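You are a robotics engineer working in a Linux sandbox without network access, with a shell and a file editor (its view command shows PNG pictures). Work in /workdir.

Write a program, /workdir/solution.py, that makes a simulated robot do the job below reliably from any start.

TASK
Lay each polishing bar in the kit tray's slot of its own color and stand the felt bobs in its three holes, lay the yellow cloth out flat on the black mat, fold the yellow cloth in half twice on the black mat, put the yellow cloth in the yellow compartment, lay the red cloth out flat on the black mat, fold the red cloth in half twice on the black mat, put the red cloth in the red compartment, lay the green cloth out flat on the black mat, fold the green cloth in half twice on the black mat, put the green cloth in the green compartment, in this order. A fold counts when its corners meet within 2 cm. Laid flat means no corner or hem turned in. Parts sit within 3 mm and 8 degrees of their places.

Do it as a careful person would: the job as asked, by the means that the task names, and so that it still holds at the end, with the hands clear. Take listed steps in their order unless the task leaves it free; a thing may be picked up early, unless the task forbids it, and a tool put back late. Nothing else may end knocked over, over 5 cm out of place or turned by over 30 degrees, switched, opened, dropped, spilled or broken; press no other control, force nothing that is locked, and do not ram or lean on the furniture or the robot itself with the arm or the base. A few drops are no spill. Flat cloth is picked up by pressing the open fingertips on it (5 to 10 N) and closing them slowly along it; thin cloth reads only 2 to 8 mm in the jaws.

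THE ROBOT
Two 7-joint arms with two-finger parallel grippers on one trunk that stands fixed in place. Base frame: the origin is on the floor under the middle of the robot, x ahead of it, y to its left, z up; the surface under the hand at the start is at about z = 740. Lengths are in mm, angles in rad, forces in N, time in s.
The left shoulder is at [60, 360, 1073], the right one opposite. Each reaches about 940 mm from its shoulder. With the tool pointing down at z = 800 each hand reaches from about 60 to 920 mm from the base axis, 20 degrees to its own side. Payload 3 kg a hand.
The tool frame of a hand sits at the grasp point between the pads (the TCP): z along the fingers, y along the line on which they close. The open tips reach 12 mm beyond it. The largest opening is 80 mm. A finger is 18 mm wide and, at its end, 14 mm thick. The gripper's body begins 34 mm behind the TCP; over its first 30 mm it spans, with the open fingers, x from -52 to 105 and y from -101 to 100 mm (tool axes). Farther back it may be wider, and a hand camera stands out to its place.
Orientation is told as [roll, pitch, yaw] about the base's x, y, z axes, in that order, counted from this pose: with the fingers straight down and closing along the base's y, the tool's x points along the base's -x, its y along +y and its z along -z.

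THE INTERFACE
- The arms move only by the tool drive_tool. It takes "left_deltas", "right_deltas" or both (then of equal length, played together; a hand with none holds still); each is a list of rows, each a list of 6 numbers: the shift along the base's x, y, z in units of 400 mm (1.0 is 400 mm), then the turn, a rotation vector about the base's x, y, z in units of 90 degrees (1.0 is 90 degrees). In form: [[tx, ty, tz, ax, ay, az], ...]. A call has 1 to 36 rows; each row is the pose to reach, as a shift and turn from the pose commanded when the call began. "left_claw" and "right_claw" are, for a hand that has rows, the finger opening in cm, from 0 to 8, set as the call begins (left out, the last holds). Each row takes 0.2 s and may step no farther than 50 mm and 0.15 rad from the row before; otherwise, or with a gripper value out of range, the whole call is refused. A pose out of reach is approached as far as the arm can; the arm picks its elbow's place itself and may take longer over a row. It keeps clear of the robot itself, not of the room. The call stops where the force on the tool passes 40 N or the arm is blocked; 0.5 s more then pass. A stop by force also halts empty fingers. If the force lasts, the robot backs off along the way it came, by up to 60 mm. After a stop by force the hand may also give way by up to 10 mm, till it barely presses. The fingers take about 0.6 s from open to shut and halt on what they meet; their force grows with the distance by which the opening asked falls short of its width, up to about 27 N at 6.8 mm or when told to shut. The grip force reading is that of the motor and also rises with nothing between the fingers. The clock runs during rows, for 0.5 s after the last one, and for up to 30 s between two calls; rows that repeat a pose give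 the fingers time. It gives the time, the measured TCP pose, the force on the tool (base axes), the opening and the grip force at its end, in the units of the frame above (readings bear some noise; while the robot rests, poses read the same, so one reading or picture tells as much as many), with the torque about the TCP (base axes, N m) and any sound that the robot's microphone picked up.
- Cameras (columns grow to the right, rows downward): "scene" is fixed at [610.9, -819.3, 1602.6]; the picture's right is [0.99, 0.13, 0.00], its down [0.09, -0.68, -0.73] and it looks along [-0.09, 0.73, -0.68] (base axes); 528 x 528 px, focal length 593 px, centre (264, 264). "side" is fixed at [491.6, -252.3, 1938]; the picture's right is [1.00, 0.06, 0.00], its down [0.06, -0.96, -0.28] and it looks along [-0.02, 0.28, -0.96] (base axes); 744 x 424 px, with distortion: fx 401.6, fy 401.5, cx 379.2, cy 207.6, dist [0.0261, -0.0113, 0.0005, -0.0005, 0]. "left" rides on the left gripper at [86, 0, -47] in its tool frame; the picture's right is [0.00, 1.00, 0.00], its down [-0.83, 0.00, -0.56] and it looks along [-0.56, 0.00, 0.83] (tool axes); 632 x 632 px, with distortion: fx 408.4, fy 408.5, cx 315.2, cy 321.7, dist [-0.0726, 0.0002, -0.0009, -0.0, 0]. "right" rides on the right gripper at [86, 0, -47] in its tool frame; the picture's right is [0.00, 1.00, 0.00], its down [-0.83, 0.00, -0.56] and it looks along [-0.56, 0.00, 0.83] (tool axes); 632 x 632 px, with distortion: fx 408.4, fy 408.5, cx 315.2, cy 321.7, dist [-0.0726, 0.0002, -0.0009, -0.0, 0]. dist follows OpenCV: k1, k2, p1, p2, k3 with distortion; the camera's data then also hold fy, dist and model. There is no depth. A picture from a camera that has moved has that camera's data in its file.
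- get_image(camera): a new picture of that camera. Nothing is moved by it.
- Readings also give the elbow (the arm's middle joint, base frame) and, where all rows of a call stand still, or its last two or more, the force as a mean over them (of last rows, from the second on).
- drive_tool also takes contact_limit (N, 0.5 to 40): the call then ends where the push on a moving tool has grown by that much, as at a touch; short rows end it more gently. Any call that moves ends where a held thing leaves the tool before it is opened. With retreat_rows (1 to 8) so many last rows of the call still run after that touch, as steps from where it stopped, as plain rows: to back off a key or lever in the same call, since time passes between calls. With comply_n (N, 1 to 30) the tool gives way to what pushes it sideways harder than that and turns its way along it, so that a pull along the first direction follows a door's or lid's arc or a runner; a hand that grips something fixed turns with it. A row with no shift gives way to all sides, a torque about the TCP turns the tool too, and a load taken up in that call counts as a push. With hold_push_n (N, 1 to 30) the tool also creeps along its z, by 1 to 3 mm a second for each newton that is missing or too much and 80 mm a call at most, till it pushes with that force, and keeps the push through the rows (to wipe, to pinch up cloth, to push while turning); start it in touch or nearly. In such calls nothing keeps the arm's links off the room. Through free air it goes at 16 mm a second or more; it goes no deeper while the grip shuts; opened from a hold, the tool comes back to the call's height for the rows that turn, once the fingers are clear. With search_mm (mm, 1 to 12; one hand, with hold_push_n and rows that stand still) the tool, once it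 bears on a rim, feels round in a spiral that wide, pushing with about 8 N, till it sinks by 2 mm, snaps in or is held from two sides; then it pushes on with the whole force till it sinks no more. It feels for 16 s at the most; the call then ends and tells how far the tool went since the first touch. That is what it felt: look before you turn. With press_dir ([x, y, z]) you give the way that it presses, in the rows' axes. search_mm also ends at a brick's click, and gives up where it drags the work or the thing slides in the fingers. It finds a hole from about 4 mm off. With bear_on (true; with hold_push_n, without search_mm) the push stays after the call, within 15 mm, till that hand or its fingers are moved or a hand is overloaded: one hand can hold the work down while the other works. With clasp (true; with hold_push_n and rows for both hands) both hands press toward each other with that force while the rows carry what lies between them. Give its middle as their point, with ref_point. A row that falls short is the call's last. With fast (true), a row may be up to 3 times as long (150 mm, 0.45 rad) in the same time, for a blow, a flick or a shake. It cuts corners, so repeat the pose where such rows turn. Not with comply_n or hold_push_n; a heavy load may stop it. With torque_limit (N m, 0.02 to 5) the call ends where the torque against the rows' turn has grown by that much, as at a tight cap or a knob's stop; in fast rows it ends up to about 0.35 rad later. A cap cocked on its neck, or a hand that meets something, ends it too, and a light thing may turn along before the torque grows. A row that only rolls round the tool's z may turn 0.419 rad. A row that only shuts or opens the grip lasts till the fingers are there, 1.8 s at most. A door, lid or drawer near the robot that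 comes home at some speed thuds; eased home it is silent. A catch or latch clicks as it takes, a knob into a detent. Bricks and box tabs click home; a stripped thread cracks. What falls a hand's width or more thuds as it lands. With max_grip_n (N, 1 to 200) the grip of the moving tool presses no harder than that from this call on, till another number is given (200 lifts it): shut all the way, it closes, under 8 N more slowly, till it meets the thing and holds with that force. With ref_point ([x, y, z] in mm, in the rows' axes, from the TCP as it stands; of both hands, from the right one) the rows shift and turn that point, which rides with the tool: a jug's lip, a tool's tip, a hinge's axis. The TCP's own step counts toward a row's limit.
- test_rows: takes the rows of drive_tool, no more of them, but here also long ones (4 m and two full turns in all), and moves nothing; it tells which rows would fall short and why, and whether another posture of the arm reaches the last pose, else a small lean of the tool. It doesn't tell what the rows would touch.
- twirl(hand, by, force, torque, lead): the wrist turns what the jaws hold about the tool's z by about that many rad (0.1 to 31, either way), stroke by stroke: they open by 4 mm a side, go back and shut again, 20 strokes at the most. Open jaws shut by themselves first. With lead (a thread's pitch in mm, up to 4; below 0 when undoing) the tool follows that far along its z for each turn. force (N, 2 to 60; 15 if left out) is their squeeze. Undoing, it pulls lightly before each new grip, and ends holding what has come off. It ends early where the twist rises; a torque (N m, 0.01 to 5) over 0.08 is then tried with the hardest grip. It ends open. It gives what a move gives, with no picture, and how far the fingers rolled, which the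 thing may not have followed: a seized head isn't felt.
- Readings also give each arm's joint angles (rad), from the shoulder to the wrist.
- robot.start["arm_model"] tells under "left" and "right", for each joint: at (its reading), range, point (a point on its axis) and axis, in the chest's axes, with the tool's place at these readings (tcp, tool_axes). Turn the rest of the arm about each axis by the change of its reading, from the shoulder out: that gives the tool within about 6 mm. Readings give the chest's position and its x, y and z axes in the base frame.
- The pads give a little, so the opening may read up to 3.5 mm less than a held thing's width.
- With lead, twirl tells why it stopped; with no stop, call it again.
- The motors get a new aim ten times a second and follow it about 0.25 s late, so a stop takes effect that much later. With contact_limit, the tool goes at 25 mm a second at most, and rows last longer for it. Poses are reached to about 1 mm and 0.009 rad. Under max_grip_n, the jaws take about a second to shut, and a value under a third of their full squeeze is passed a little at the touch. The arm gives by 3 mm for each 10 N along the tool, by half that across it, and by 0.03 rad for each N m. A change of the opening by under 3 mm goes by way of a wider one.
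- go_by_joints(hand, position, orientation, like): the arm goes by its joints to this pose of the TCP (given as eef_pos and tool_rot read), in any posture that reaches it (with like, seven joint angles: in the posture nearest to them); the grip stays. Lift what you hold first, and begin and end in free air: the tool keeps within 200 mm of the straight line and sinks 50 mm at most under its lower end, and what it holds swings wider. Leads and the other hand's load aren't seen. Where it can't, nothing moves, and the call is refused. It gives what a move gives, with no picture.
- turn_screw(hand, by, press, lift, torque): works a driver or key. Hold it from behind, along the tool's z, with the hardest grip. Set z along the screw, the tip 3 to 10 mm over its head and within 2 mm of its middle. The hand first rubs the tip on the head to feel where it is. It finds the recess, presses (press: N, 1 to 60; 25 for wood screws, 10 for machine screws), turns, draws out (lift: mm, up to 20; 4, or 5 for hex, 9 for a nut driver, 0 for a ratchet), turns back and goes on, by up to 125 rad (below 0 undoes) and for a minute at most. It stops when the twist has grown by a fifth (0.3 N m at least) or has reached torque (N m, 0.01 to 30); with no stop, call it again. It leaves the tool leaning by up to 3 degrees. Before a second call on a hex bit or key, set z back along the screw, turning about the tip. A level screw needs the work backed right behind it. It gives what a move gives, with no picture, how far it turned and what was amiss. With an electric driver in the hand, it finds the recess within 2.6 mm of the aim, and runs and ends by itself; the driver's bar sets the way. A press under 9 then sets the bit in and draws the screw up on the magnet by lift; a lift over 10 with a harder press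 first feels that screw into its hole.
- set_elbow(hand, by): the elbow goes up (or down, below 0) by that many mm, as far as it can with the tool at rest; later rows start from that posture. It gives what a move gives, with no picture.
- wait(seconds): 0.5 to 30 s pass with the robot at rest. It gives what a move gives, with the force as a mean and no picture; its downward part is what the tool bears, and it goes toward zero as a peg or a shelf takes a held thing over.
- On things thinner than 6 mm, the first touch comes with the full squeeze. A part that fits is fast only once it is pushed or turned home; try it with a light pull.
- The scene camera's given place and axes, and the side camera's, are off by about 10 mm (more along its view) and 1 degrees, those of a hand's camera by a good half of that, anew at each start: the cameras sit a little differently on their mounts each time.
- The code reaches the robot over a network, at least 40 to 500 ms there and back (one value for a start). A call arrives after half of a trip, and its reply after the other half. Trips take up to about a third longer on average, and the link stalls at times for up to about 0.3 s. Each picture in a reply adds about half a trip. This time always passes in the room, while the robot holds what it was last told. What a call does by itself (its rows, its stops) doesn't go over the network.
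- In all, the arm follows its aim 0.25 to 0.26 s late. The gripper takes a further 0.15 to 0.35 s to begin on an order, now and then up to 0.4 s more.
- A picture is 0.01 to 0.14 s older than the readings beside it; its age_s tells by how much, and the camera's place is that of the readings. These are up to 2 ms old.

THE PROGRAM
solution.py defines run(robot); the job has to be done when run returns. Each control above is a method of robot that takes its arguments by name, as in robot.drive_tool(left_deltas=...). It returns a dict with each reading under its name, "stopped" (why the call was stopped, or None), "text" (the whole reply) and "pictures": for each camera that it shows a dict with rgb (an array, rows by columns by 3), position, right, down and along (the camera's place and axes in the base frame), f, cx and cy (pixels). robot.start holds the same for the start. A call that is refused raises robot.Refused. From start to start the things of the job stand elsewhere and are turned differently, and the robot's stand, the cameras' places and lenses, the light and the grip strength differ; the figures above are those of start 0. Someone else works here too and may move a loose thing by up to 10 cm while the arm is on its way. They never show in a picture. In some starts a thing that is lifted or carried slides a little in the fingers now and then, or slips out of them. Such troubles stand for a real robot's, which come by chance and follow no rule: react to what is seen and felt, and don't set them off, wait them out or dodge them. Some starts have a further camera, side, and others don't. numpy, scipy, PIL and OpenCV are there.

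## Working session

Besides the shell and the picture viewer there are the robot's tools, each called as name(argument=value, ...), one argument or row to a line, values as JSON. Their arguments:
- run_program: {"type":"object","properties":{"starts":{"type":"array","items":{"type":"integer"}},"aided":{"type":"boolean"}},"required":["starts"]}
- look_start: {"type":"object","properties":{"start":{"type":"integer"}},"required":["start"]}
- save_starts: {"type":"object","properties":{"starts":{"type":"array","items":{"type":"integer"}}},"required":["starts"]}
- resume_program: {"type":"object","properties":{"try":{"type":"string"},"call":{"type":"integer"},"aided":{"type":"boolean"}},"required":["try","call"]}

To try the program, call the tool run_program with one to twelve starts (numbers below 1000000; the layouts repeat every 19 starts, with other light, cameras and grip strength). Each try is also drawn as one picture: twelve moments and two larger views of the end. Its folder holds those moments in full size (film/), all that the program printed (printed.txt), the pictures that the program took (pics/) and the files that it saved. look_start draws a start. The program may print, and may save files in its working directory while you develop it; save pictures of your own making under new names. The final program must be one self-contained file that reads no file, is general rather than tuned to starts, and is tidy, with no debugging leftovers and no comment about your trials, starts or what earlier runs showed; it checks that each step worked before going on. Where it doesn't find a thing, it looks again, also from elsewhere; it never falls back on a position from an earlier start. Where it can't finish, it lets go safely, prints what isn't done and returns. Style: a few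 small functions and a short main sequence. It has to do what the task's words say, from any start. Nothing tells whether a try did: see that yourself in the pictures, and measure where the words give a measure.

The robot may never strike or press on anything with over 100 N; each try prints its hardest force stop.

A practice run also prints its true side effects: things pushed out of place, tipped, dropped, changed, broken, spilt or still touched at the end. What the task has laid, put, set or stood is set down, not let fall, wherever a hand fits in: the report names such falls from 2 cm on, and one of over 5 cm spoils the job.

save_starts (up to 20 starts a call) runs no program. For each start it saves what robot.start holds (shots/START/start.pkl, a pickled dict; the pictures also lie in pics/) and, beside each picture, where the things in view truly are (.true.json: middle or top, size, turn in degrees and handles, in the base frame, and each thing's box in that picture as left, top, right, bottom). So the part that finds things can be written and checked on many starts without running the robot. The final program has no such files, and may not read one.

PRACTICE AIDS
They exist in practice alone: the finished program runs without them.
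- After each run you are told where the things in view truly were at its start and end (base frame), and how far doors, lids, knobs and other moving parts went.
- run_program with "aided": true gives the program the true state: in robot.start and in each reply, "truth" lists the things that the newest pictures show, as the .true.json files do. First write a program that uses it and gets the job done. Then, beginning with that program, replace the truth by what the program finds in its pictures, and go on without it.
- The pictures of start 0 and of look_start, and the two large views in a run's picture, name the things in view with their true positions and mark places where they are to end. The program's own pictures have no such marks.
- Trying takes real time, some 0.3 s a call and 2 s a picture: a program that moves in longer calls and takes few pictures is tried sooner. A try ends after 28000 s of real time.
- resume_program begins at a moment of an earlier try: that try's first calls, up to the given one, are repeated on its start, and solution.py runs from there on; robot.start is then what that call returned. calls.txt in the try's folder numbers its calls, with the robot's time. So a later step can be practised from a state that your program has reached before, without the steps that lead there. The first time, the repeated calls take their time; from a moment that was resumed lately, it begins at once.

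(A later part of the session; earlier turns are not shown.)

```bash
cd /workdir && ls && wc -l src/*.py && cat build.sh && cat src/e_fold.py
```

```text
__pycache__
base.py
build.sh
dev.py
exp
mont.py
off.py
old
pics
py
runs
shots
solution.py
src
start0
tmp
  286 src/a_core.py
   93 src/b_mat.py
  314 src/c_parts.py
  422 src/d_spread.py
  192 src/e_fold.py
   77 src/f_steps.py
   11 src/z_main.py
 1395 total
#!/bin/bash
# build.sh EXPERIMENT.py -> solution.py with dev helpers;  build.sh -> final
cd /workdir
if [ -z "$1" ]; then cat src/[a-z]_*.py | grep -v -E '^\s*(log|peek)\(' > solution.py; else cat src/[a-z]_*.py dev.py "$1" > solution.py; fi
python3 -m py_compile solution.py && wc -l solution.py


# ---------------------------------------------------------------- folding and putting away

HALF_DROP = (CLOTH - PINCH) / 2  # each half hangs this deep from a pinch on the middle line
FOLD_YAW = PI / 4  # the first fold is laid this way, so that both arms reach the second
CLAMP = 52.0  # the jaws' opening before they close over a packet's crease
CLAMP_FORCE = 4.0
SKIM = 2.0  # the finger beyond the crease stands this much lower than the one on the packet
BORDER = 5.0  # a compartment's coloured border may seem to widen the cloth by this much
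LEAN = 0.15  # the hands lean apart by this much to stand close together
BARE = 13.0  # so much of the lower layer has to show before the fingers can pinch it


def fold_once(rig, mat, colour, cloth):
    """Lift the cloth by the middles of its far and near hems and lay the two halves down as one."""
    across, points = heading(cloth.yaw(0)), {}
    for hand in HANDS:
        point, out = cloth.rim(sum(cloth.corners(SIDE[hand] * across)) / 2, SIDE[hand] * across)
        points[hand] = point - (INSET - 1) * out + 2 * np.cross(UP, across)
    yaw = bearing(points["left"] - points["right"]) - PI / 2
    pinch(rig, {hand: (point, outward(hand, yaw, -0.1)) for hand, point in points.items()}, mat[2])
    ahead = lay(rig, mat - 66 * heading(FOLD_YAW), FOLD_YAW, 1, held_span(rig) - 2, HALF_DROP, 0.1, slack=12, lead=24)
    let_go(rig, HANDS, 22 * ahead)
    cloth = view_mat(rig, mat, colour)
    if not (cloth.fits(FOLD_YAW, (113, 130), (234, 261), 18) and cloth.lies_on(mat)):
        raise Trouble("the first fold is not neat")
    return cloth


def hem_insets(picture, rim, out, reach):
    """How far inside the outline the top layer's hem runs, at places on both sides of rim; 0 where none shows."""
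    places, insets = np.arange(-reach, reach, 0.5), np.arange(40, 3.5, -0.25)
    light = picture.sample(rim + places[:, None, None] * np.cross(UP, out) - np.outer(insets, out)).max(axis=2)
    light = gaussian_filter1d(np.log(light + 5), 3, axis=0)
    sharp, broad = (-4 * gaussian_filter1d(light, blur, axis=1, order=1) for blur in (2.5, 12))
    edges = sharp - np.maximum(broad, 0) > 0.035
    return np.where(edges.any(axis=1), insets[edges.argmax(axis=1)] - 0.7, 0)


def view_hem(rig, colour, hem, out):
    """Where the cloth's outline passes near hem, and how much of the lower layer shows there."""
    travel(rig, "right", hem + 100 * UP, outward("right", bearing(out) + PI / 2, -LEAN), hem[2] + 100, jaws=PINCH, rest=2)
    picture = rig.look("right")
    cloth = see_cloth(picture, colour, hem, 80)
    if not cloth:
        raise Trouble("the cloth is not on the mat")
    hem, out = cloth.rim(hem, out, 36)
    return hem, np.percentile(hem_insets(picture, hem, out, 38), 25)


def bare_lower_hem(rig, mat, colour, hem, out):
    """Push the upper layer back from the middle of the open side; gives where to pinch the lower one alone."""
    axes = outward("right", bearing(out) + PI / 2)
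    for _ in range(5):
        hem, bare = view_hem(rig, colour, hem, out)
        log('BARED', 0, 0, float(bare))
        if bare > BARE:
            return hem + np.clip(17 - bare, 1, 3.5) * out
        touch(rig, {"right": (hem - (22 + bare) * out, axes)}, mat[2] + LAYER, PINCH + 12, 4)
        slide(rig, {"right": (hem - (22 + max(BARE + 4, bare + 7)) * out, axes)}, 4, 3)
        lift(rig, ["right"], 20)
    raise Trouble("the upper layer does not give way")


def sags(rig, colour, out):
    """Whether a layer hangs loose under the right hand's fingers."""
    below = rig.tcp("right") - (TIP + np.arange(15, 25))[:, None, None] * UP + np.outer(np.arange(-5, 6), np.cross(UP, out))
    share = (coloured(rig.look("right").sample(below), colour) > 0).mean()
    log('UNDER', float(share))
    return share > 0.66


def see_packet(picture, colour, near):
    """The folded cloth round near, without the coloured border of a compartment."""
    plan = Plan(picture, near, 110)
    mask = coloured(plan.rgb, colour) > 0
    parts = patches(opened(mask, 21), 5000)
    if not parts:
        raise Trouble("the cloth is not where it was laid")
    return Cloth(plan, mask & grown(parts[0], 9))


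def check_corners(rig, colour, cloth, limit):
    """Make sure by a close look at its hems that the corners of the twice folded cloth meet."""
    rig.go("right", *rig.viewpoint("right", cloth.middle - vec(40, 40, 0), 200, tool(PI / 4, 0.1)), rest=1)
    picture, ahead, left = rig.look("right"), heading(cloth.yaw(0)), heading(cloth.yaw(0) + PI / 2)
    close = see_packet(picture, colour, cloth.middle)
    rims = [close.rim(close.corners(-ahead)[0] + 30 * along, out, 22) for along, out in ((left, -ahead), (ahead, -left))]
    gap = norm([np.percentile(hem_insets(picture, *rim, 15), 65) for rim in rims])
    log('GAP', gap)
    if gap > limit:
        raise Trouble(f"the corners are {gap:.0f} mm apart")


def view_packet(rig, mat, colour):
    """The twice folded cloth on the mat, if it is neat."""
    cloth = view_mat(rig, mat, colour)
    if not cloth.is_packet(0):
        raise Trouble("the second fold is not neat")
    check_corners(rig, colour, cloth, MEET)
    peek(rig, 'PACKET', cloth)
    return cloth


def fold_again(rig, mat, colour, cloth):
    """Lift the folded cloth by the middles of its crease and of its lower hem and lay the two halves down as one."""
    out = -heading(cloth.yaw(FOLD_YAW))
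    hem, out = cloth.rim(sum(cloth.corners(out)) / 2 - 2 * np.cross(UP, out), out, 50)
    crease, yaw = cloth.rim(hem - CLOTH / 2 * out, -out, 40)[0], bearing(out) + PI / 2
    hem = bare_lower_hem(rig, mat, colour, at(hem, mat[2] + LAYER / 2), out)
    holds = {"left": (crease + 5 * out, outward("left", yaw, -LEAN)), "right": (hem, outward("right", yaw))}
    pinch(rig, holds, mat[2] + LAYER / 2)
    rig.move({hand: [pose] for hand, pose in
              pair(at(sum(map(rig.tcp, HANDS)) / 2, mat[2] + 64), yaw, held_span(rig), LEAN).items()}, step=15, rest=1)
    if sags(rig, colour, out):
        raise Trouble("the fingers missed the lower layer")
    ahead = lay(rig, mat + vec(-45, 12, 0), 0, 1, held_span(rig) + 1, HALF_DROP, LEAN, slack=8, lead=30,
                ending=((-18, 48), (14, 21)))
    let_go(rig, HANDS, 22 * ahead)
    return view_packet(rig, mat, colour)


def clamp_crease(rig, mat, cloth, opening):
    """Close the right hand over the packet's far crease: one finger stands still on top, the other skims the mat.

    Tells whether the layers lie smoothly between the jaws.
    """
    ahead, force = heading(cloth.yaw(0)), CLAMP_FORCE
    edge, out = cloth.rim(sum(cloth.corners(ahead)) / 2, ahead)

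    def pose(gap):
        roll = spin(SKIM / (gap + 14) * np.cross(UP, out))
        return at(edge - (opening - 4 - gap / 2) * out, rig.tcp("right")[2]), roll @ outward("right", bearing(out))

    touch(rig, {"right": pose(opening)}, mat[2] + 1.5, opening, force)
    for gap in np.linspace(opening, 0, 8)[1:]:
        rig.follow({"right": [pose(max(gap, 4))]}, step=2.5, jaws=gap, hold_push_n=force)
    for _ in range(3):
        rig.stay(["right"], jaws=0)
        lift(rig, ["right"], 2.5)
        log('CLAMP', rig.width('right'))
        if rig.width("right") < 7.5:
            return rig.width("right") > 1.5
        rig.stay(["right"], jaws=20)
    return False


def lay_packet(rig, tray, colour, opening):
    """Lift the clamped packet and lay it into its compartment, its hems trailing over the near wall."""
    floor, ahead = tray.floors[colour], heading(tray.yaw)
    depth = CLOTH / 2 - opening + np.interp(rig.width("right"), [3, 5.5], [17, 6])  # a thin hold is a shallow one
    way = [(floor + along * ahead + up * UP, spin(tilt * np.cross(UP, ahead)) @ outward("right", tray.yaw))
           for along, up, tilt in ((-102, depth + 95, 0.25), (-102, depth + 40, 0.25), (-72, depth + 22, 0.25),
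                                   (depth - 98, 62, 0.2), (depth - 58, 24, 0))]
    lift(rig, ["right"], 25)
    rig.go("right", at(rig.tcp("right") - 40 * ahead, way[0][0][2]), way[-1][1], step=25, ease=True, rest=1)
    log('HANGW', rig.width('right'))
    if rig.width("right") < 0.7:
        raise Trouble("the cloth slipped out of the fingers")
    rig.go("right", *way[0], step=25, ease=True, rest=2)
    rig.move({"right": way[1:]}, step=15, ease=True)
    let_go(rig, ["right"], 8 * ahead)


def check_compartment(rig, colour, slack=0.0):
    """Make sure that the cloth lies neatly folded in its compartment."""
    middle = rig.tray.floors[colour] + 4 * LAYER * UP
    travel(rig, "right", *rig.viewpoint("right", middle, 330, tool(0, 0.55)), jaws=80, rest=1)
    cloth = see_packet(rig.look("right"), colour, middle)
    log('STOWED %.3f' % cloth.share, *box_round(cloth.edge), cloth.middle - middle, slack)
    if norm(cloth.middle - middle) > 21 + slack or not cloth.is_packet(BORDER + slack):
        raise Trouble("the cloth does not lie neatly in its compartment")
    check_corners(rig, colour, cloth, MEET + slack)


def put_away(rig, mat, colour, cloth):
    tray = find_tray(rig, "right", mat)
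    for opening in (CLAMP, CLAMP + 4):
        if clamp_crease(rig, mat, cloth, opening):
            lay_packet(rig, tray, colour, opening)
            return check_compartment(rig, colour)
        let_go(rig, ["right"], 15 * heading(cloth.yaw(0)))
        cloth = view_packet(rig, mat, colour)
    raise Trouble("the fingers get no hold of the folded cloth")


def pack_cloth(rig, mat, colour):
    cloth = lay_flat(rig, mat, colour)
    cloth = fold_once(rig, mat, colour, cloth)
    cloth = fold_again(rig, mat, colour, cloth)
    put_away(rig, mat, colour, cloth)
```

```bash
cd /workdir && cat src/f_steps.py src/z_main.py && cat exp/e18.py && cat exp/e19.py && cat dev.py
```

```text
# ---------------------------------------------------------------- the job

Step = namedtuple("Step", "name action thing tries")


def free_hands(rig, mat):
    """Lay down on the mat whatever cloth the hands still hold, and bring both to rest."""
    holders = [hand for hand in HANDS if 0.6 < rig.width(hand) < 12 and rig.state[hand + "_grip_force"] > 4]
    lift(rig, HANDS, 15)
    for hand in HANDS:
        if hand not in holders:
            rig.stay([hand], jaws=50)
            park(rig, hand)
    if holders:
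        height = max(mat[2] + 300, *(rig.tcp(hand)[2] for hand in holders))
        places = pair(mat, 0, 150 * (len(holders) - 1))
        rig.move({hand: [(at(rig.tcp(hand), height), None), (at(places[hand][0], height), outward(hand)),
                         (places[hand][0] + 45 * UP, None)] for hand in holders}, step=35, ease=True)
        let_go(rig, holders)
    for hand in HANDS:
        park(rig, hand)


def recover(rig, mat):
    for _ in range(3):
        try:
            return free_hands(rig, mat)
        except Trouble as trouble:
            print(f"clearing the hands: {trouble}")
            log('TROUBLE2', str(trouble)[:150])


def works(rig, mat, name, action, *arguments):
    """Tell whether an action goes through; if it does not, say why and clear the hands."""
    try:
        action(*arguments)
        return True
    except (Trouble, ValueError) as trouble:
        print(f"{name}: {trouble}")
        log('TROUBLE', action.__name__, name.split()[-2], str(trouble)[:150])
        recover(rig, mat)
        return False


def next_step(rig, mat, done):
    """The number of the step that follows those done, or of an earlier one whose cloth has been upset since."""
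    for number, step in enumerate(done[:-1]):
        if step.action is pack_cloth and not works(rig, mat, step.name, check_compartment, rig, step.thing, 4):
            return number
    return len(done)


def work_through(rig, mat, steps):
    """Take the steps in their order, each until it works; gives those that are left."""
    number, tries = 0, [step.tries for step in steps]
    while number < len(steps) and tries[number]:
        step = steps[number]
        tries[number] -= 1
        peek(rig, 'TRY', step)
        if works(rig, mat, step.name, step.action, rig, mat, step.thing):
            print(f"{step.name}: done")
            log('DONE', step.thing, True)
            number = next_step(rig, mat, steps[:number + 1])
    recover(rig, mat)
    return steps[number:]


def set_up(rig):
    """The middle of the mat, once the cameras are calibrated on it, or None."""
    for _ in range(3):
        try:
            return calibrate(rig)
        except Trouble as trouble:
            print(f"looking at the mat: {trouble}")
    return None


def run(robot):
    steps = [Step(f"laying the {colour} bar", lay_bar, colour, 6) for colour in BAR_COLOURS]
    steps += [Step(f"standing bob {hole + 1}", stand_bob, hole, 6) for hole in range(3)]
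    steps += [Step(f"packing the {colour} cloth", pack_cloth, colour, 9) for colour in CELLS]
    rig = Rig(robot)
    mat = set_up(rig)
    if mat is not None:
        steps = work_through(rig, mat, steps)
    print("not done: " + ", ".join(step.name for step in steps) if steps else "the kit is packed")
class Stop(BaseException): pass
CAP=1400; NV=[0]
_dt=Spy.drive_tool
def _dt2(s,**kw):
    if s.last['t']>CAP: raise Stop()
    return _dt(s,**kw)
Spy.drive_tool=_dt2
def peek(rig,tag,x=None):
    global TAB,SKIM,CLAMP_FORCE,AIM
    if tag=='TRY' and x.action is pack_cloth:
        if rig.state['t']>CAP-200: raise Stop()
        NV[0]+=1; TAB=(13,17)[NV[0]%2]; SKIM,CLAMP_FORCE=((2.6,4),(2.0,5.5),(2.6,5.5))[NV[0]%3]; AIM=(5,3)[NV[0]//2%2]; log('VARIANT',x.thing,TAB,SKIM,CLAMP_FORCE,AIM)
    if tag=='PACKET':
        c=x.corners(-heading(x.yaw(0)))
        rig.go('right',*rig.viewpoint('right',(c[0]+c[1])/2,185,tool(0.3,-.38)),rest=1); rig.look('right'); rig.go('right',rig.tcp('right')+vec(60,0,40),outward('right'))
_su=set_up
def set_up(rig):
    mat=_su(rig); log('mat',mat); return mat
_run=run
def run(robot):
    robot=Spy(robot); w=which(robot)
    NV[0]=w; log('layout',w)
    try:
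        if w not in (7,16,14,18):
            rig=Rig(robot); mat=set_up(rig); find_tray(rig,'right',mat)
            order=[('yellow','red','green','yellow'),('yellow','green','red','yellow'),('red','yellow','green','yellow')][w%3]
            work_through(rig,mat,[Step(f'the {c} cloth',pack_cloth,c,5) for c in order])
        else: _run(robot)
    except Stop: log('CAP')
    except Exception: log(traceback.format_exc())
class Stop(BaseException): pass
CAP=2700; NV=[0]
def peek(rig,tag,x=None):
    global TAB,SKIM,CLAMP_FORCE
    if tag=='TRY' and x.action is pack_cloth:
        if rig.state['t']>CAP: raise Stop()
        NV[0]+=1; TAB=(10,6)[NV[0]//2%2]; SKIM,CLAMP_FORCE=((2.0,6.5),(2.0,8.5))[NV[0]%2]; log('VARIANT',x.thing,TAB,SKIM,CLAMP_FORCE)
_su=set_up
def set_up(rig):
    mat=_su(rig); log('mat',mat); return mat
_run=run
def run(robot):
    robot=Spy(robot); NV[0]=seed(robot)
    try: _run(robot)
    except Stop: log('CAP'); print('cut off')
    except Exception: log(traceback.format_exc()); print('CRASH')


# ---------------------------------------------------------------- DEV
import time, pickle, traceback
def log(*a):
    with open('log.txt','a') as f: print(*[str(np.round(x.astype(float),1).tolist()).replace(' ','') if isinstance(x,np.ndarray) else ('%.2f'%x if isinstance(x,float) else x) for x in a],file=f)
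class Spy:
    def __init__(s,robot):
        s._r=robot; s.start=robot.start; s.Refused=robot.Refused; s.last=robot.start; s.n=0; s.k=0; s.t0=time.time()
    def _who(s):
        return '/'.join(f.name for f in traceback.extract_stack()[:-2] if f.name not in('drive','follow','move','go','stay','look','wait','run','<module>','_run','<lambda>','<dictcomp>','<listcomp>','_dt2','attempt','works','work_through','pack_cloth','lay_flat') and f.filename==traceback.extract_stack()[-1].filename)[-48:]
    def drive_tool(s,**kw):
        L=s.last=s._r.drive_tool(**kw); hs=[h for h in HANDS if h+'_deltas' in kw]
        log('t%.0f'%L['t'],s._who(),'n%d'%len(kw[hs[0]+'_deltas']),*['%s%s F%s w%s g%.0f'%(h[0],str(np.round(L[h+'_eef_pos'],1).tolist()).replace(' ',''),str(np.round(L[h+'_wrist_force']).astype(int).tolist()).replace(' ',''),L[h+'_width'],L[h+'_grip_force'])+(' T%s'%str(np.round(100*np.array(L[h+'_ft_torque'])@tool(*L[h+'_tool_rot'][::-1])).astype(int).tolist()[:2]).replace(' ','') if 'hold_push_n' in kw else '') for h in hs],(L['stopped'] or '')[:100],*[l[:200] for l in L['text'].split('\n') if not l.startswith(('left_','right_','left j','right j','t:','chest','stopped','stops so'))])
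        return L
    def wait(s,**kw):
        s.last=s._r.wait(**kw); return s.last
    def test_rows(s,**kw):
        r=s._r.test_rows(**kw); log('test',r['text'][:200]); return r
    def get_image(s,camera):
        r=s._r.get_image(camera=camera); s.n+=1
        p=dict(r['pictures'][camera]); p['truth']=r.get('truth'); p['state']={k:v for k,v in s.last.items() if k not in('pictures','truth','text')}; p['cam']=camera; p['who']=s._who()
        p['rgb']=cv2.imencode('.png',p['rgb'])[1]
        if RIG and camera in HANDS: p['mount']=RIG[0].mount[camera]; p['gains']=RIG[0].gains[camera]; p['place']=RIG[0].camera[camera][0]
        pickle.dump(p,open('s%03d.pkl'%s.n,'wb')); log('  pic',s.n,camera,p['who'])
        return r
    def __getattr__(s,k): return getattr(s._r,k)
RIG=[]
_init=Rig.__init__
def _init2(self,robot):
    _init(self,robot); RIG[:]=[self]
Rig.__init__=_init2
def seed(robot):
    return int(abs(robot.start['left_eef_pos'][0])*10)
def which(robot):
    return min(IDS,key=lambda s:abs(IDS[s]-robot.start['left_eef_pos'][0]))
IDS={0: 564.2, 1: 460.8, 2: 507.4, 3: 591.9, 4: 500.1, 5: 537.1, 6: 498.7, 7: 587.8, 8: 592.0, 9: 498.0, 10: 444.6, 11: 512.4, 12: 453.9, 13: 481.7, 14: 437.4, 15: 452.8, 16: 461.4, 17: 487.4, 18: 426.4}

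def truth(rig,name):
    T=[t for t in rig.robot.last.get('truth') or [] if name in t['name'] and 'centre' in t]
    return ' '.join('%s%s/%s/%s'%(t['name'][:2],[int(x) for x in t['centre']],int(t.get('yaw',0)),t.get('tilt')) for t in T).replace(', ',',')
def peek(rig,tag,cloth=None):
    if tag in('HELD','RESULT'):
        h='left' if rig.tcp('left')[2]<rig.tcp('right')[2] else 'right'
        if rig.robot.start.get('truth') is not None:
            r=rig.robot.get_image(camera=h); rig.robot.last=dict(rig.robot.last,truth=r.get('truth')); log(tag,rig.tcp(h),truth(rig,'polishing bar' if h=='left' else 'bob'))
    if tag=='Q':
        lift(rig,HANDS,35); rig.look('right')
    if tag=='PACKET':
        for c,t in zip(cloth.corners(vec(-1,0,0))[::-1][:1],(-PI/4,)):
            rig.go('right',*rig.viewpoint('right',c+vec(10,25,0),175,outward('right',t,-.1)),jaws=80,rest=1); rig.look('right')
```

```bash
cd /workdir && cat src/a_core.py src/b_mat.py
```

```text
"""Pack a polishing kit: bars into slots, bobs into holes, three cloths spread, folded and put away."""
from collections import namedtuple
from itertools import combinations, product

import cv2
import numpy as np
from scipy.ndimage import gaussian_filter1d, map_coordinates
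from scipy.optimize import least_squares
from scipy.signal import find_peaks
from scipy.spatial.distance import cdist
from scipy.spatial.transform import Rotation
from scipy.stats import siegelslopes

PI = np.pi
HANDS = ("left", "right")
SIDE = {"left": 1, "right": -1}
OTHER = {"left": "right", "right": "left"}
UP = np.array([0.0, 0.0, 1.0])
TIP = 12.0  # the fingertips reach this far beyond the TCP
COLOURS = {  # ranges of hue and saturation
    "white": (-120, 240, 0.0, 0.24), "blue": (200, 235, 0.3, 1.0), "brown": (11, 26, 0.35, 1.0),
    "yellow": (38.5, 66, 0.58, 1.0), "red": (-25, 10.5, 0.35, 1.0), "green": (100, 160, 0.22, 1.0),
}


class Trouble(Exception):
    """A step did not work."""


# ---------------------------------------------------------------- geometry

def vec(*values):
    return np.array(values, float)


def at(point, z):
    return vec(point[0], point[1], z)


def norm(v):
    return float(np.linalg.norm(v))


def unit(v):
    return v / max(norm(v), 1e-9)


def heading(angle):
    return vec(np.cos(angle), np.sin(angle), 0)


def bearing(v):
    return float(np.arctan2(v[1], v[0]))


def wrap(angle, period=2 * PI, about=0.0):
    return (angle - about + period / 2) % period - period / 2 + about


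def spin(rotvec):
    return Rotation.from_rotvec(rotvec).as_matrix()


def tool(yaw=0.0, pitch=0.0, roll=0.0):
    """Tool axes as columns; with no angles the fingers point down and close along y."""
    return Rotation.from_euler("xyz", [roll, pitch, yaw]).as_matrix() @ np.diag([-1.0, 1.0, -1.0])


def outward(hand, turn=0.0, pitch=0.0):
    """Tool axes with the camera on the hand's own side; pitch -pi/2 points it at the other hand."""
    return tool(-SIDE[hand] * PI / 2 + turn, pitch)


# ---------------------------------------------------------------- pictures

class Picture:
    """A hand camera's picture with its corrected pose and neutral colours."""

    def __init__(self, data, place, mount, gains):
        self.rgb = data["rgb"].astype(np.float32) * gains.astype(np.float32)
        self.lens = np.array([[data["f"], 0, data["cx"]], [0, data.get("fy", data["f"]), data["cy"]], [0, 0, 1.0]])
        self.dist = np.array(data.get("dist", np.zeros(5)), float)
        axes = np.column_stack([data["right"], data["down"], data["along"]])
        self.given = place, Rotation.from_matrix(axes).as_matrix()
        self.remount(mount)

    def remount(self, mount):
        self.eye = self.given[0] + self.given[1] @ mount[:3]
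        self.axes = self.given[1] @ spin(mount[3:])

    def project(self, points):
        local = (np.asarray(points, float) - self.eye) @ self.axes
        depth = np.maximum(local[..., 2], 1e-3)
        x, y = np.clip(local[..., 0] / depth, -1.5, 1.5), np.clip(local[..., 1] / depth, -1.5, 1.5)
        k1, k2, p1, p2, k3 = self.dist
        r2 = x * x + y * y
        radial = 1 + r2 * (k1 + r2 * (k2 + r2 * k3))
        u = x * radial + 2 * p1 * x * y + p2 * (r2 + 2 * x * x)
        v = y * radial + 2 * p2 * x * y + p1 * (r2 + 2 * y * y)
        return np.stack([u, v], -1) * np.diag(self.lens)[:2] + self.lens[:2, 2]

    def rays(self, pixels):
        flat = cv2.undistortPoints(np.asarray(pixels, float).reshape(-1, 1, 2), self.lens, self.dist)[:, 0]
        rays = np.column_stack([flat, np.ones(len(flat))]) @ self.axes.T
        return rays / np.linalg.norm(rays, axis=1, keepdims=True)

    def on_plane(self, pixels, z):
        rays = self.rays(pixels)
        return self.eye + rays * ((z - self.eye[2]) / rays[:, 2])[:, None]

    def sees(self, points, margin=2):
        pixels = self.project(points)
        return np.all((pixels > margin) & (pixels < vec(*self.rgb.shape[1::-1]) - 1 - margin), axis=-1)

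    def sample(self, points):
        """Colours at a grid of points; black where the picture does not reach."""
        pixels = self.project(points).astype(np.float32)
        return cv2.remap(self.rgb, pixels[..., 0], pixels[..., 1], cv2.INTER_LINEAR)


class Plan:
    """A picture redrawn as seen from above, for things at the height of middle; rows run along x."""

    def __init__(self, picture, middle, reach, cell=1.0):
        self.corner, self.cell = middle - vec(reach, reach, 0), cell
        steps = np.arange(0, 2 * reach, cell)
        self.points = self.corner + np.stack(np.meshgrid(steps, steps, [0.0], indexing="ij"), -1)[:, :, 0]
        self.rgb = picture.sample(self.points)
        self.seen = picture.sees(self.points)

    def place(self, pixels):
        """Base coordinates of (column, row) pixels."""
        pixels = np.asarray(pixels, float)
        return self.corner + self.cell * np.stack([pixels[..., 1], pixels[..., 0], 0 * pixels[..., 0]], -1)


def coloured(rgb, colour):
    """Brightness where the picture has this colour, zero elsewhere."""
    hue, saturation, value = cv2.split(cv2.cvtColor(cv2.GaussianBlur(rgb, (0, 0), 0.8), cv2.COLOR_RGB2HSV))
    hue = wrap(hue, 360, 60)
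    first, last, palest, deepest = COLOURS[colour]
    return value * ((first <= hue) & (hue <= last) & (palest <= saturation) & (saturation <= deepest) & (value > 14))


def patches(mask, least=20):
    """The connected parts of a mask, largest first."""
    count, labels, stats, _ = cv2.connectedComponentsWithStats(mask.astype(np.uint8))
    order = sorted(range(1, count), key=lambda i: -stats[i, cv2.CC_STAT_AREA])
    return [labels == i for i in order if stats[i, cv2.CC_STAT_AREA] >= least]


def outline(mask):
    contours, _ = cv2.findContours(mask.astype(np.uint8), cv2.RETR_EXTERNAL, cv2.CHAIN_APPROX_NONE)
    return max(contours, key=len)[:, 0].astype(float)


def grown(mask, size):
    return cv2.dilate(mask.astype(np.uint8), cv2.getStructuringElement(cv2.MORPH_ELLIPSE, (size | 1, size | 1))) > 0


def opened(mask, size):
    return grown(~grown(~mask, size), size)


def box_round(points):
    """Middle, length, width and bearing of the smallest rectangle round points on a level."""
    (x, y), (a, b), degrees = cv2.minAreaRect(points[:, :2].astype(np.float32))
    return vec(x, y, points[0, 2]), max(a, b), min(a, b), wrap(np.radians(degrees + (a < b) * 90), PI)


def faces(plan, colour, length, width, slack):
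    """Middle and bearing of each evenly lit face of this colour and size, brightest first."""
    light, found = coloured(plan.rgb, colour), []
    peaks = cv2.GaussianBlur(light, (0, 0), 2.5 / plan.cell)
    for _ in range(25):
        spot = np.unravel_index(peaks.argmax(), peaks.shape)
        if peaks[spot] < 45:
            break
        for share in (0.88, 0.8):
            labels = cv2.connectedComponents(opened(light > share * peaks[spot], 5).astype(np.uint8))[1]
            face = (labels == labels[spot]) & (labels > 0)
            if face.any():
                middle, long, short, yaw = box_round(plan.place(outline(face)))
                full = face.sum() * plan.cell ** 2 > 0.7 * long * short
                if full and max(abs(long - length), abs(short - width)) < slack:
                    found.append((middle, yaw))
                    break
        face[spot] = True
        peaks[grown(face, int(12 / plan.cell))] = 0
    return found


def meeting(eyes, rays):
    """The point nearest to all the rays, and its greatest distance from one of them."""
    across = [np.eye(3) - np.outer(ray, ray) for ray in rays]
    point = np.linalg.lstsq(sum(across), sum(a @ eye for a, eye in zip(across, eyes)), rcond=None)[0]
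    return point, max(norm(a @ (point - eye)) for a, eye in zip(across, eyes))


# ---------------------------------------------------------------- the robot

class Rig:
    """The robot, driven by poses in the base frame, with calibrated hand cameras."""

    def __init__(self, robot):
        self.robot, self.state = robot, robot.start
        self.mount = {hand: np.zeros(6) for hand in HANDS}
        self.gains = {hand: np.ones(3) for hand in HANDS}
        self.camera, self.tray = {}, None
        for hand in HANDS:
            data, axes = robot.start["pictures"][hand], self.axes(hand)
            self.camera[hand] = (data["position"] - self.tcp(hand)) @ axes, data["along"] @ axes

    def tcp(self, hand):
        return vec(*self.state[hand + "_eef_pos"])

    def axes(self, hand):
        return tool(*self.state[hand + "_tool_rot"][::-1])

    def width(self, hand):
        return self.state[hand + "_width"]

    def look(self, hand):
        place = self.tcp(hand) + self.axes(hand) @ self.camera[hand][0]
        return Picture(self.robot.get_image(camera=hand)["pictures"][hand], place, self.mount[hand], self.gains[hand])

    def viewpoint(self, hand, target, distance, axes):
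        """The tool pose from which the hand's camera looks at target."""
        place, along = self.camera[hand]
        return target - axes @ (place + distance * along), axes

    def drive(self, rows, jaws=None, **options):
        """One call with rows of (shift in mm, turn in rad); tells why it was stopped, if it was."""
        for hand, steps in rows.items():
            options[hand + "_deltas"] = (np.array(steps, float) / np.repeat([400, PI / 2], 3)).tolist()
            if jaws is not None:
                options[hand + "_claw"] = jaws / 10
        try:
            self.state = self.robot.drive_tool(**options)
        except self.robot.Refused as refusal:
            raise Trouble(f"a move was refused: {refusal}") from refusal
        return self.state["stopped"]

    def stay(self, hands, rows=1, **options):
        return self.drive({hand: np.zeros((rows, 6)) for hand in hands}, **options)

    def follow(self, ways, step=45.0, ease=False, rest=0, **options):
        """Take each hand through its (point, axes) stations in step with the other; axes may be None."""
        paths = self.interpolate(ways, step, ease, rest)
        bases = {hand: (self.tcp(hand), self.axes(hand)) for hand in ways}
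        for first in range(0, max(map(len, paths.values())), 36):
            parts = {hand: path[first:first + 36] for hand, path in paths.items()}
            rows = {hand: [[*(point - bases[hand][0]), *Rotation.from_matrix(axes @ bases[hand][1].T).as_rotvec()]
                           for point, axes in part] for hand, part in parts.items()}
            if self.drive(rows, **options):
                break
            bases = {hand: part[-1] for hand, part in parts.items()}
        return self.state["stopped"]

    def interpolate(self, ways, step, ease, rest):
        count, legs = max(map(len, ways.values())), {}
        for hand, way in ways.items():
            point, axes, legs[hand] = self.tcp(hand), self.axes(hand), []
            for goal, goal_axes in list(way) + [way[-1]] * (count - len(way)):
                goal_axes = axes if goal_axes is None else goal_axes
                legs[hand].append((point, axes, goal - point, Rotation.from_matrix(goal_axes @ axes.T).as_rotvec()))
                point, axes = goal, goal_axes
        cost = np.max([[max(norm(leg[2]) / step, norm(leg[3]) / 0.14, 1e-6) for leg in legs[hand]] for hand in ways], 0)
        ticks = np.arange(int(np.ceil(cost.sum())) + 4 * ease)
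        speed = np.minimum(np.minimum(ticks + 1, len(ticks) - ticks), 5 if ease else 1)
        progress = np.interp(np.cumsum(speed) / speed.sum() * cost.sum(), np.r_[0, np.cumsum(cost)], range(count + 1))
        paths = {hand: [] for hand in ways}
        for part in np.r_[progress, [count] * rest]:
            index = min(int(part), count - 1)
            for hand in ways:
                point, axes, shift, turn = legs[hand][index]
                paths[hand].append((point + (part - index) * shift, spin((part - index) * turn) @ axes))
        return paths

    def move(self, ways, **options):
        """Like follow, for free air: being stopped is trouble."""
        if self.follow(ways, **options):
            raise Trouble(self.state["stopped"])

    def go(self, hand, point, axes=None, **options):
        self.move({hand: [(point, axes)]}, **options)


# ---------------------------------------------------------------- the mat and the cameras

MAT, MAT_THICK = 300.0, 3.0
EDGE_BLUR = 0.8  # a dark thing looks smaller than it is, and so this much farther away
CALIBRATION_VIEWS = ((0.0, 0.3, 400), (1.3, -0.05, 400), (2.3, 0.25, 370), (3.2, 0.6, 340))  # yaw, pitch, distance


def rest_pose(hand):
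    return vec(430, SIDE[hand] * 430, 1060), outward(hand)


def rough_mat(picture, z):
    """Middle and bearing of the dark square of the mat's size, or None."""
    plan = Plan(picture, at(picture.eye + picture.axes[:, 2] * (picture.eye[2] - z), z), 450, 2.0)
    grey = cv2.GaussianBlur(plan.rgb.max(axis=2), (0, 0), 1)
    for level in np.percentile(grey[plan.seen], [20, 30, 40, 15, 50, 10]):
        for part in patches(opened(plan.seen & (grey < 1.25 * level), 11), 0.75 * (MAT / 2) ** 2):
            middle, length, width, yaw = box_round(plan.place(outline(part)))
            if max(abs(length - MAT), abs(width - MAT)) < 20:
                return middle, wrap(yaw, PI / 2)
    return None


def mat_edge(picture, middle, bearing_out):
    """Two pixels on the side of the mat that faces that way, or None."""
    out, along = heading(bearing_out), heading(bearing_out + PI / 2)
    across, places = np.arange(-40, 40, 0.25), np.linspace(-0.42, 0.42, 41) * MAT
    points = middle + np.outer(places, along)[:, None] + np.outer(across + MAT / 2, out)
    grey = np.mean([picture.sample(points + along * shift).mean(axis=2) for shift in (-2, 0, 2)], axis=0)
    light = gaussian_filter1d(grey, 4, axis=1) > 1.25 * np.median(grey[:, :40], axis=1, keepdims=True)
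    slope, columns = gaussian_filter1d(grey, 3, axis=1, order=1) ** 3, np.arange(len(across))
    best = (slope * (np.abs(columns - light.argmax(axis=1)[:, None]) < 10)).argmax(axis=1)
    weight = np.maximum(slope, 1e-9) * (np.abs(columns - best[:, None]) <= 6)
    edge = weight @ across / weight.sum(axis=1)
    rise, offset = siegelslopes(edge, places)
    good = light.any(axis=1) & (np.abs(edge - offset - rise * places) < 0.4)
    if good.sum() < 18:
        return None
    ends = places[good][[0, -1]]
    line = np.polyval(np.polyfit(places[good], edge[good], 1), ends)
    return picture.project(middle + np.outer(ends, along) + np.outer(line + MAT / 2, out))


def fit_mounts(pictures, middle, yaw):
    """Each camera's offset on its mount and the mat's pose that agree with all pictures."""
    spread, shake = np.repeat([5, 0.01], 3), 0.001
    views = [(index, picture) for index, hand in enumerate(HANDS) for picture in pictures[hand]]
    edges = [[mat_edge(picture, middle, yaw + side * PI / 2) for side in range(4)] for _, picture in views]

    def misfit(x):
        mounts, shakes, errors = x[4:16].reshape(2, 6) * spread, x[16:].reshape(-1, 3) * shake, []
        for (index, picture), own, sides in zip(views, shakes, edges):
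            picture.remount(mounts[index] + np.r_[0, 0, 0, own])
            for side, pixels in enumerate(sides):
                out = heading(x[3] / 100 + side * PI / 2)
                foot_shows = (picture.eye - middle) @ out > MAT / 2
                if pixels is not None:
                    errors.extend((picture.on_plane(pixels, x[2] - MAT_THICK * foot_shows) - x[:3]) @ out - MAT / 2)
        return np.r_[errors, 0.15 * x[4:]]

    first = np.r_[middle, yaw * 100, np.zeros(12 + 3 * len(views))]
    fit = least_squares(misfit, least_squares(misfit, first).x, loss="soft_l1", f_scale=0.4)
    errors = np.abs(fit.fun[:4 - len(first)])
    if len(errors) < 6 * len(views) or np.median(errors) > 0.4:
        raise Trouble("the cameras do not agree on the mat")
    return dict(zip(HANDS, fit.x[4:16].reshape(2, 6) * spread)), fit.x[:3], fit.x[3] / 100


def find_mat(rig):
    for y in (180, 330, 30):
        rig.go("left", *rig.viewpoint("left", vec(480, y, 743), 480, tool(0, 0.45)), jaws=80, rest=1)
        found = rough_mat(rig.look("left"), 743)
        if found:
            return found
    raise Trouble("the mat is not in sight")


def calibrate(rig):
    """Find the mat, and from several views of it where the cameras sit and how they tint."""
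    rig.move({hand: [(at(rig.tcp(hand), 1060), None), rest_pose(hand)] for hand in HANDS}, jaws=80)
    middle, yaw = find_mat(rig)
    pictures = {hand: [] for hand in HANDS}
    for hand in HANDS:
        for turn, pitch, distance in CALIBRATION_VIEWS:
            rig.go(hand, *rig.viewpoint(hand, middle, distance, tool(-SIDE[hand] * turn, pitch)), rest=2)
            pictures[hand].append(rig.look(hand))
        rig.go(hand, *rest_pose(hand))
        tint = np.median([np.median(Plan(p, middle, 100, 4.0).rgb, axis=(0, 1)) for p in pictures[hand]], axis=0)
        rig.gains[hand] = tint.mean() / tint
    rig.mount, middle, _ = fit_mounts(pictures, middle, yaw)
    return middle + EDGE_BLUR * UP
```

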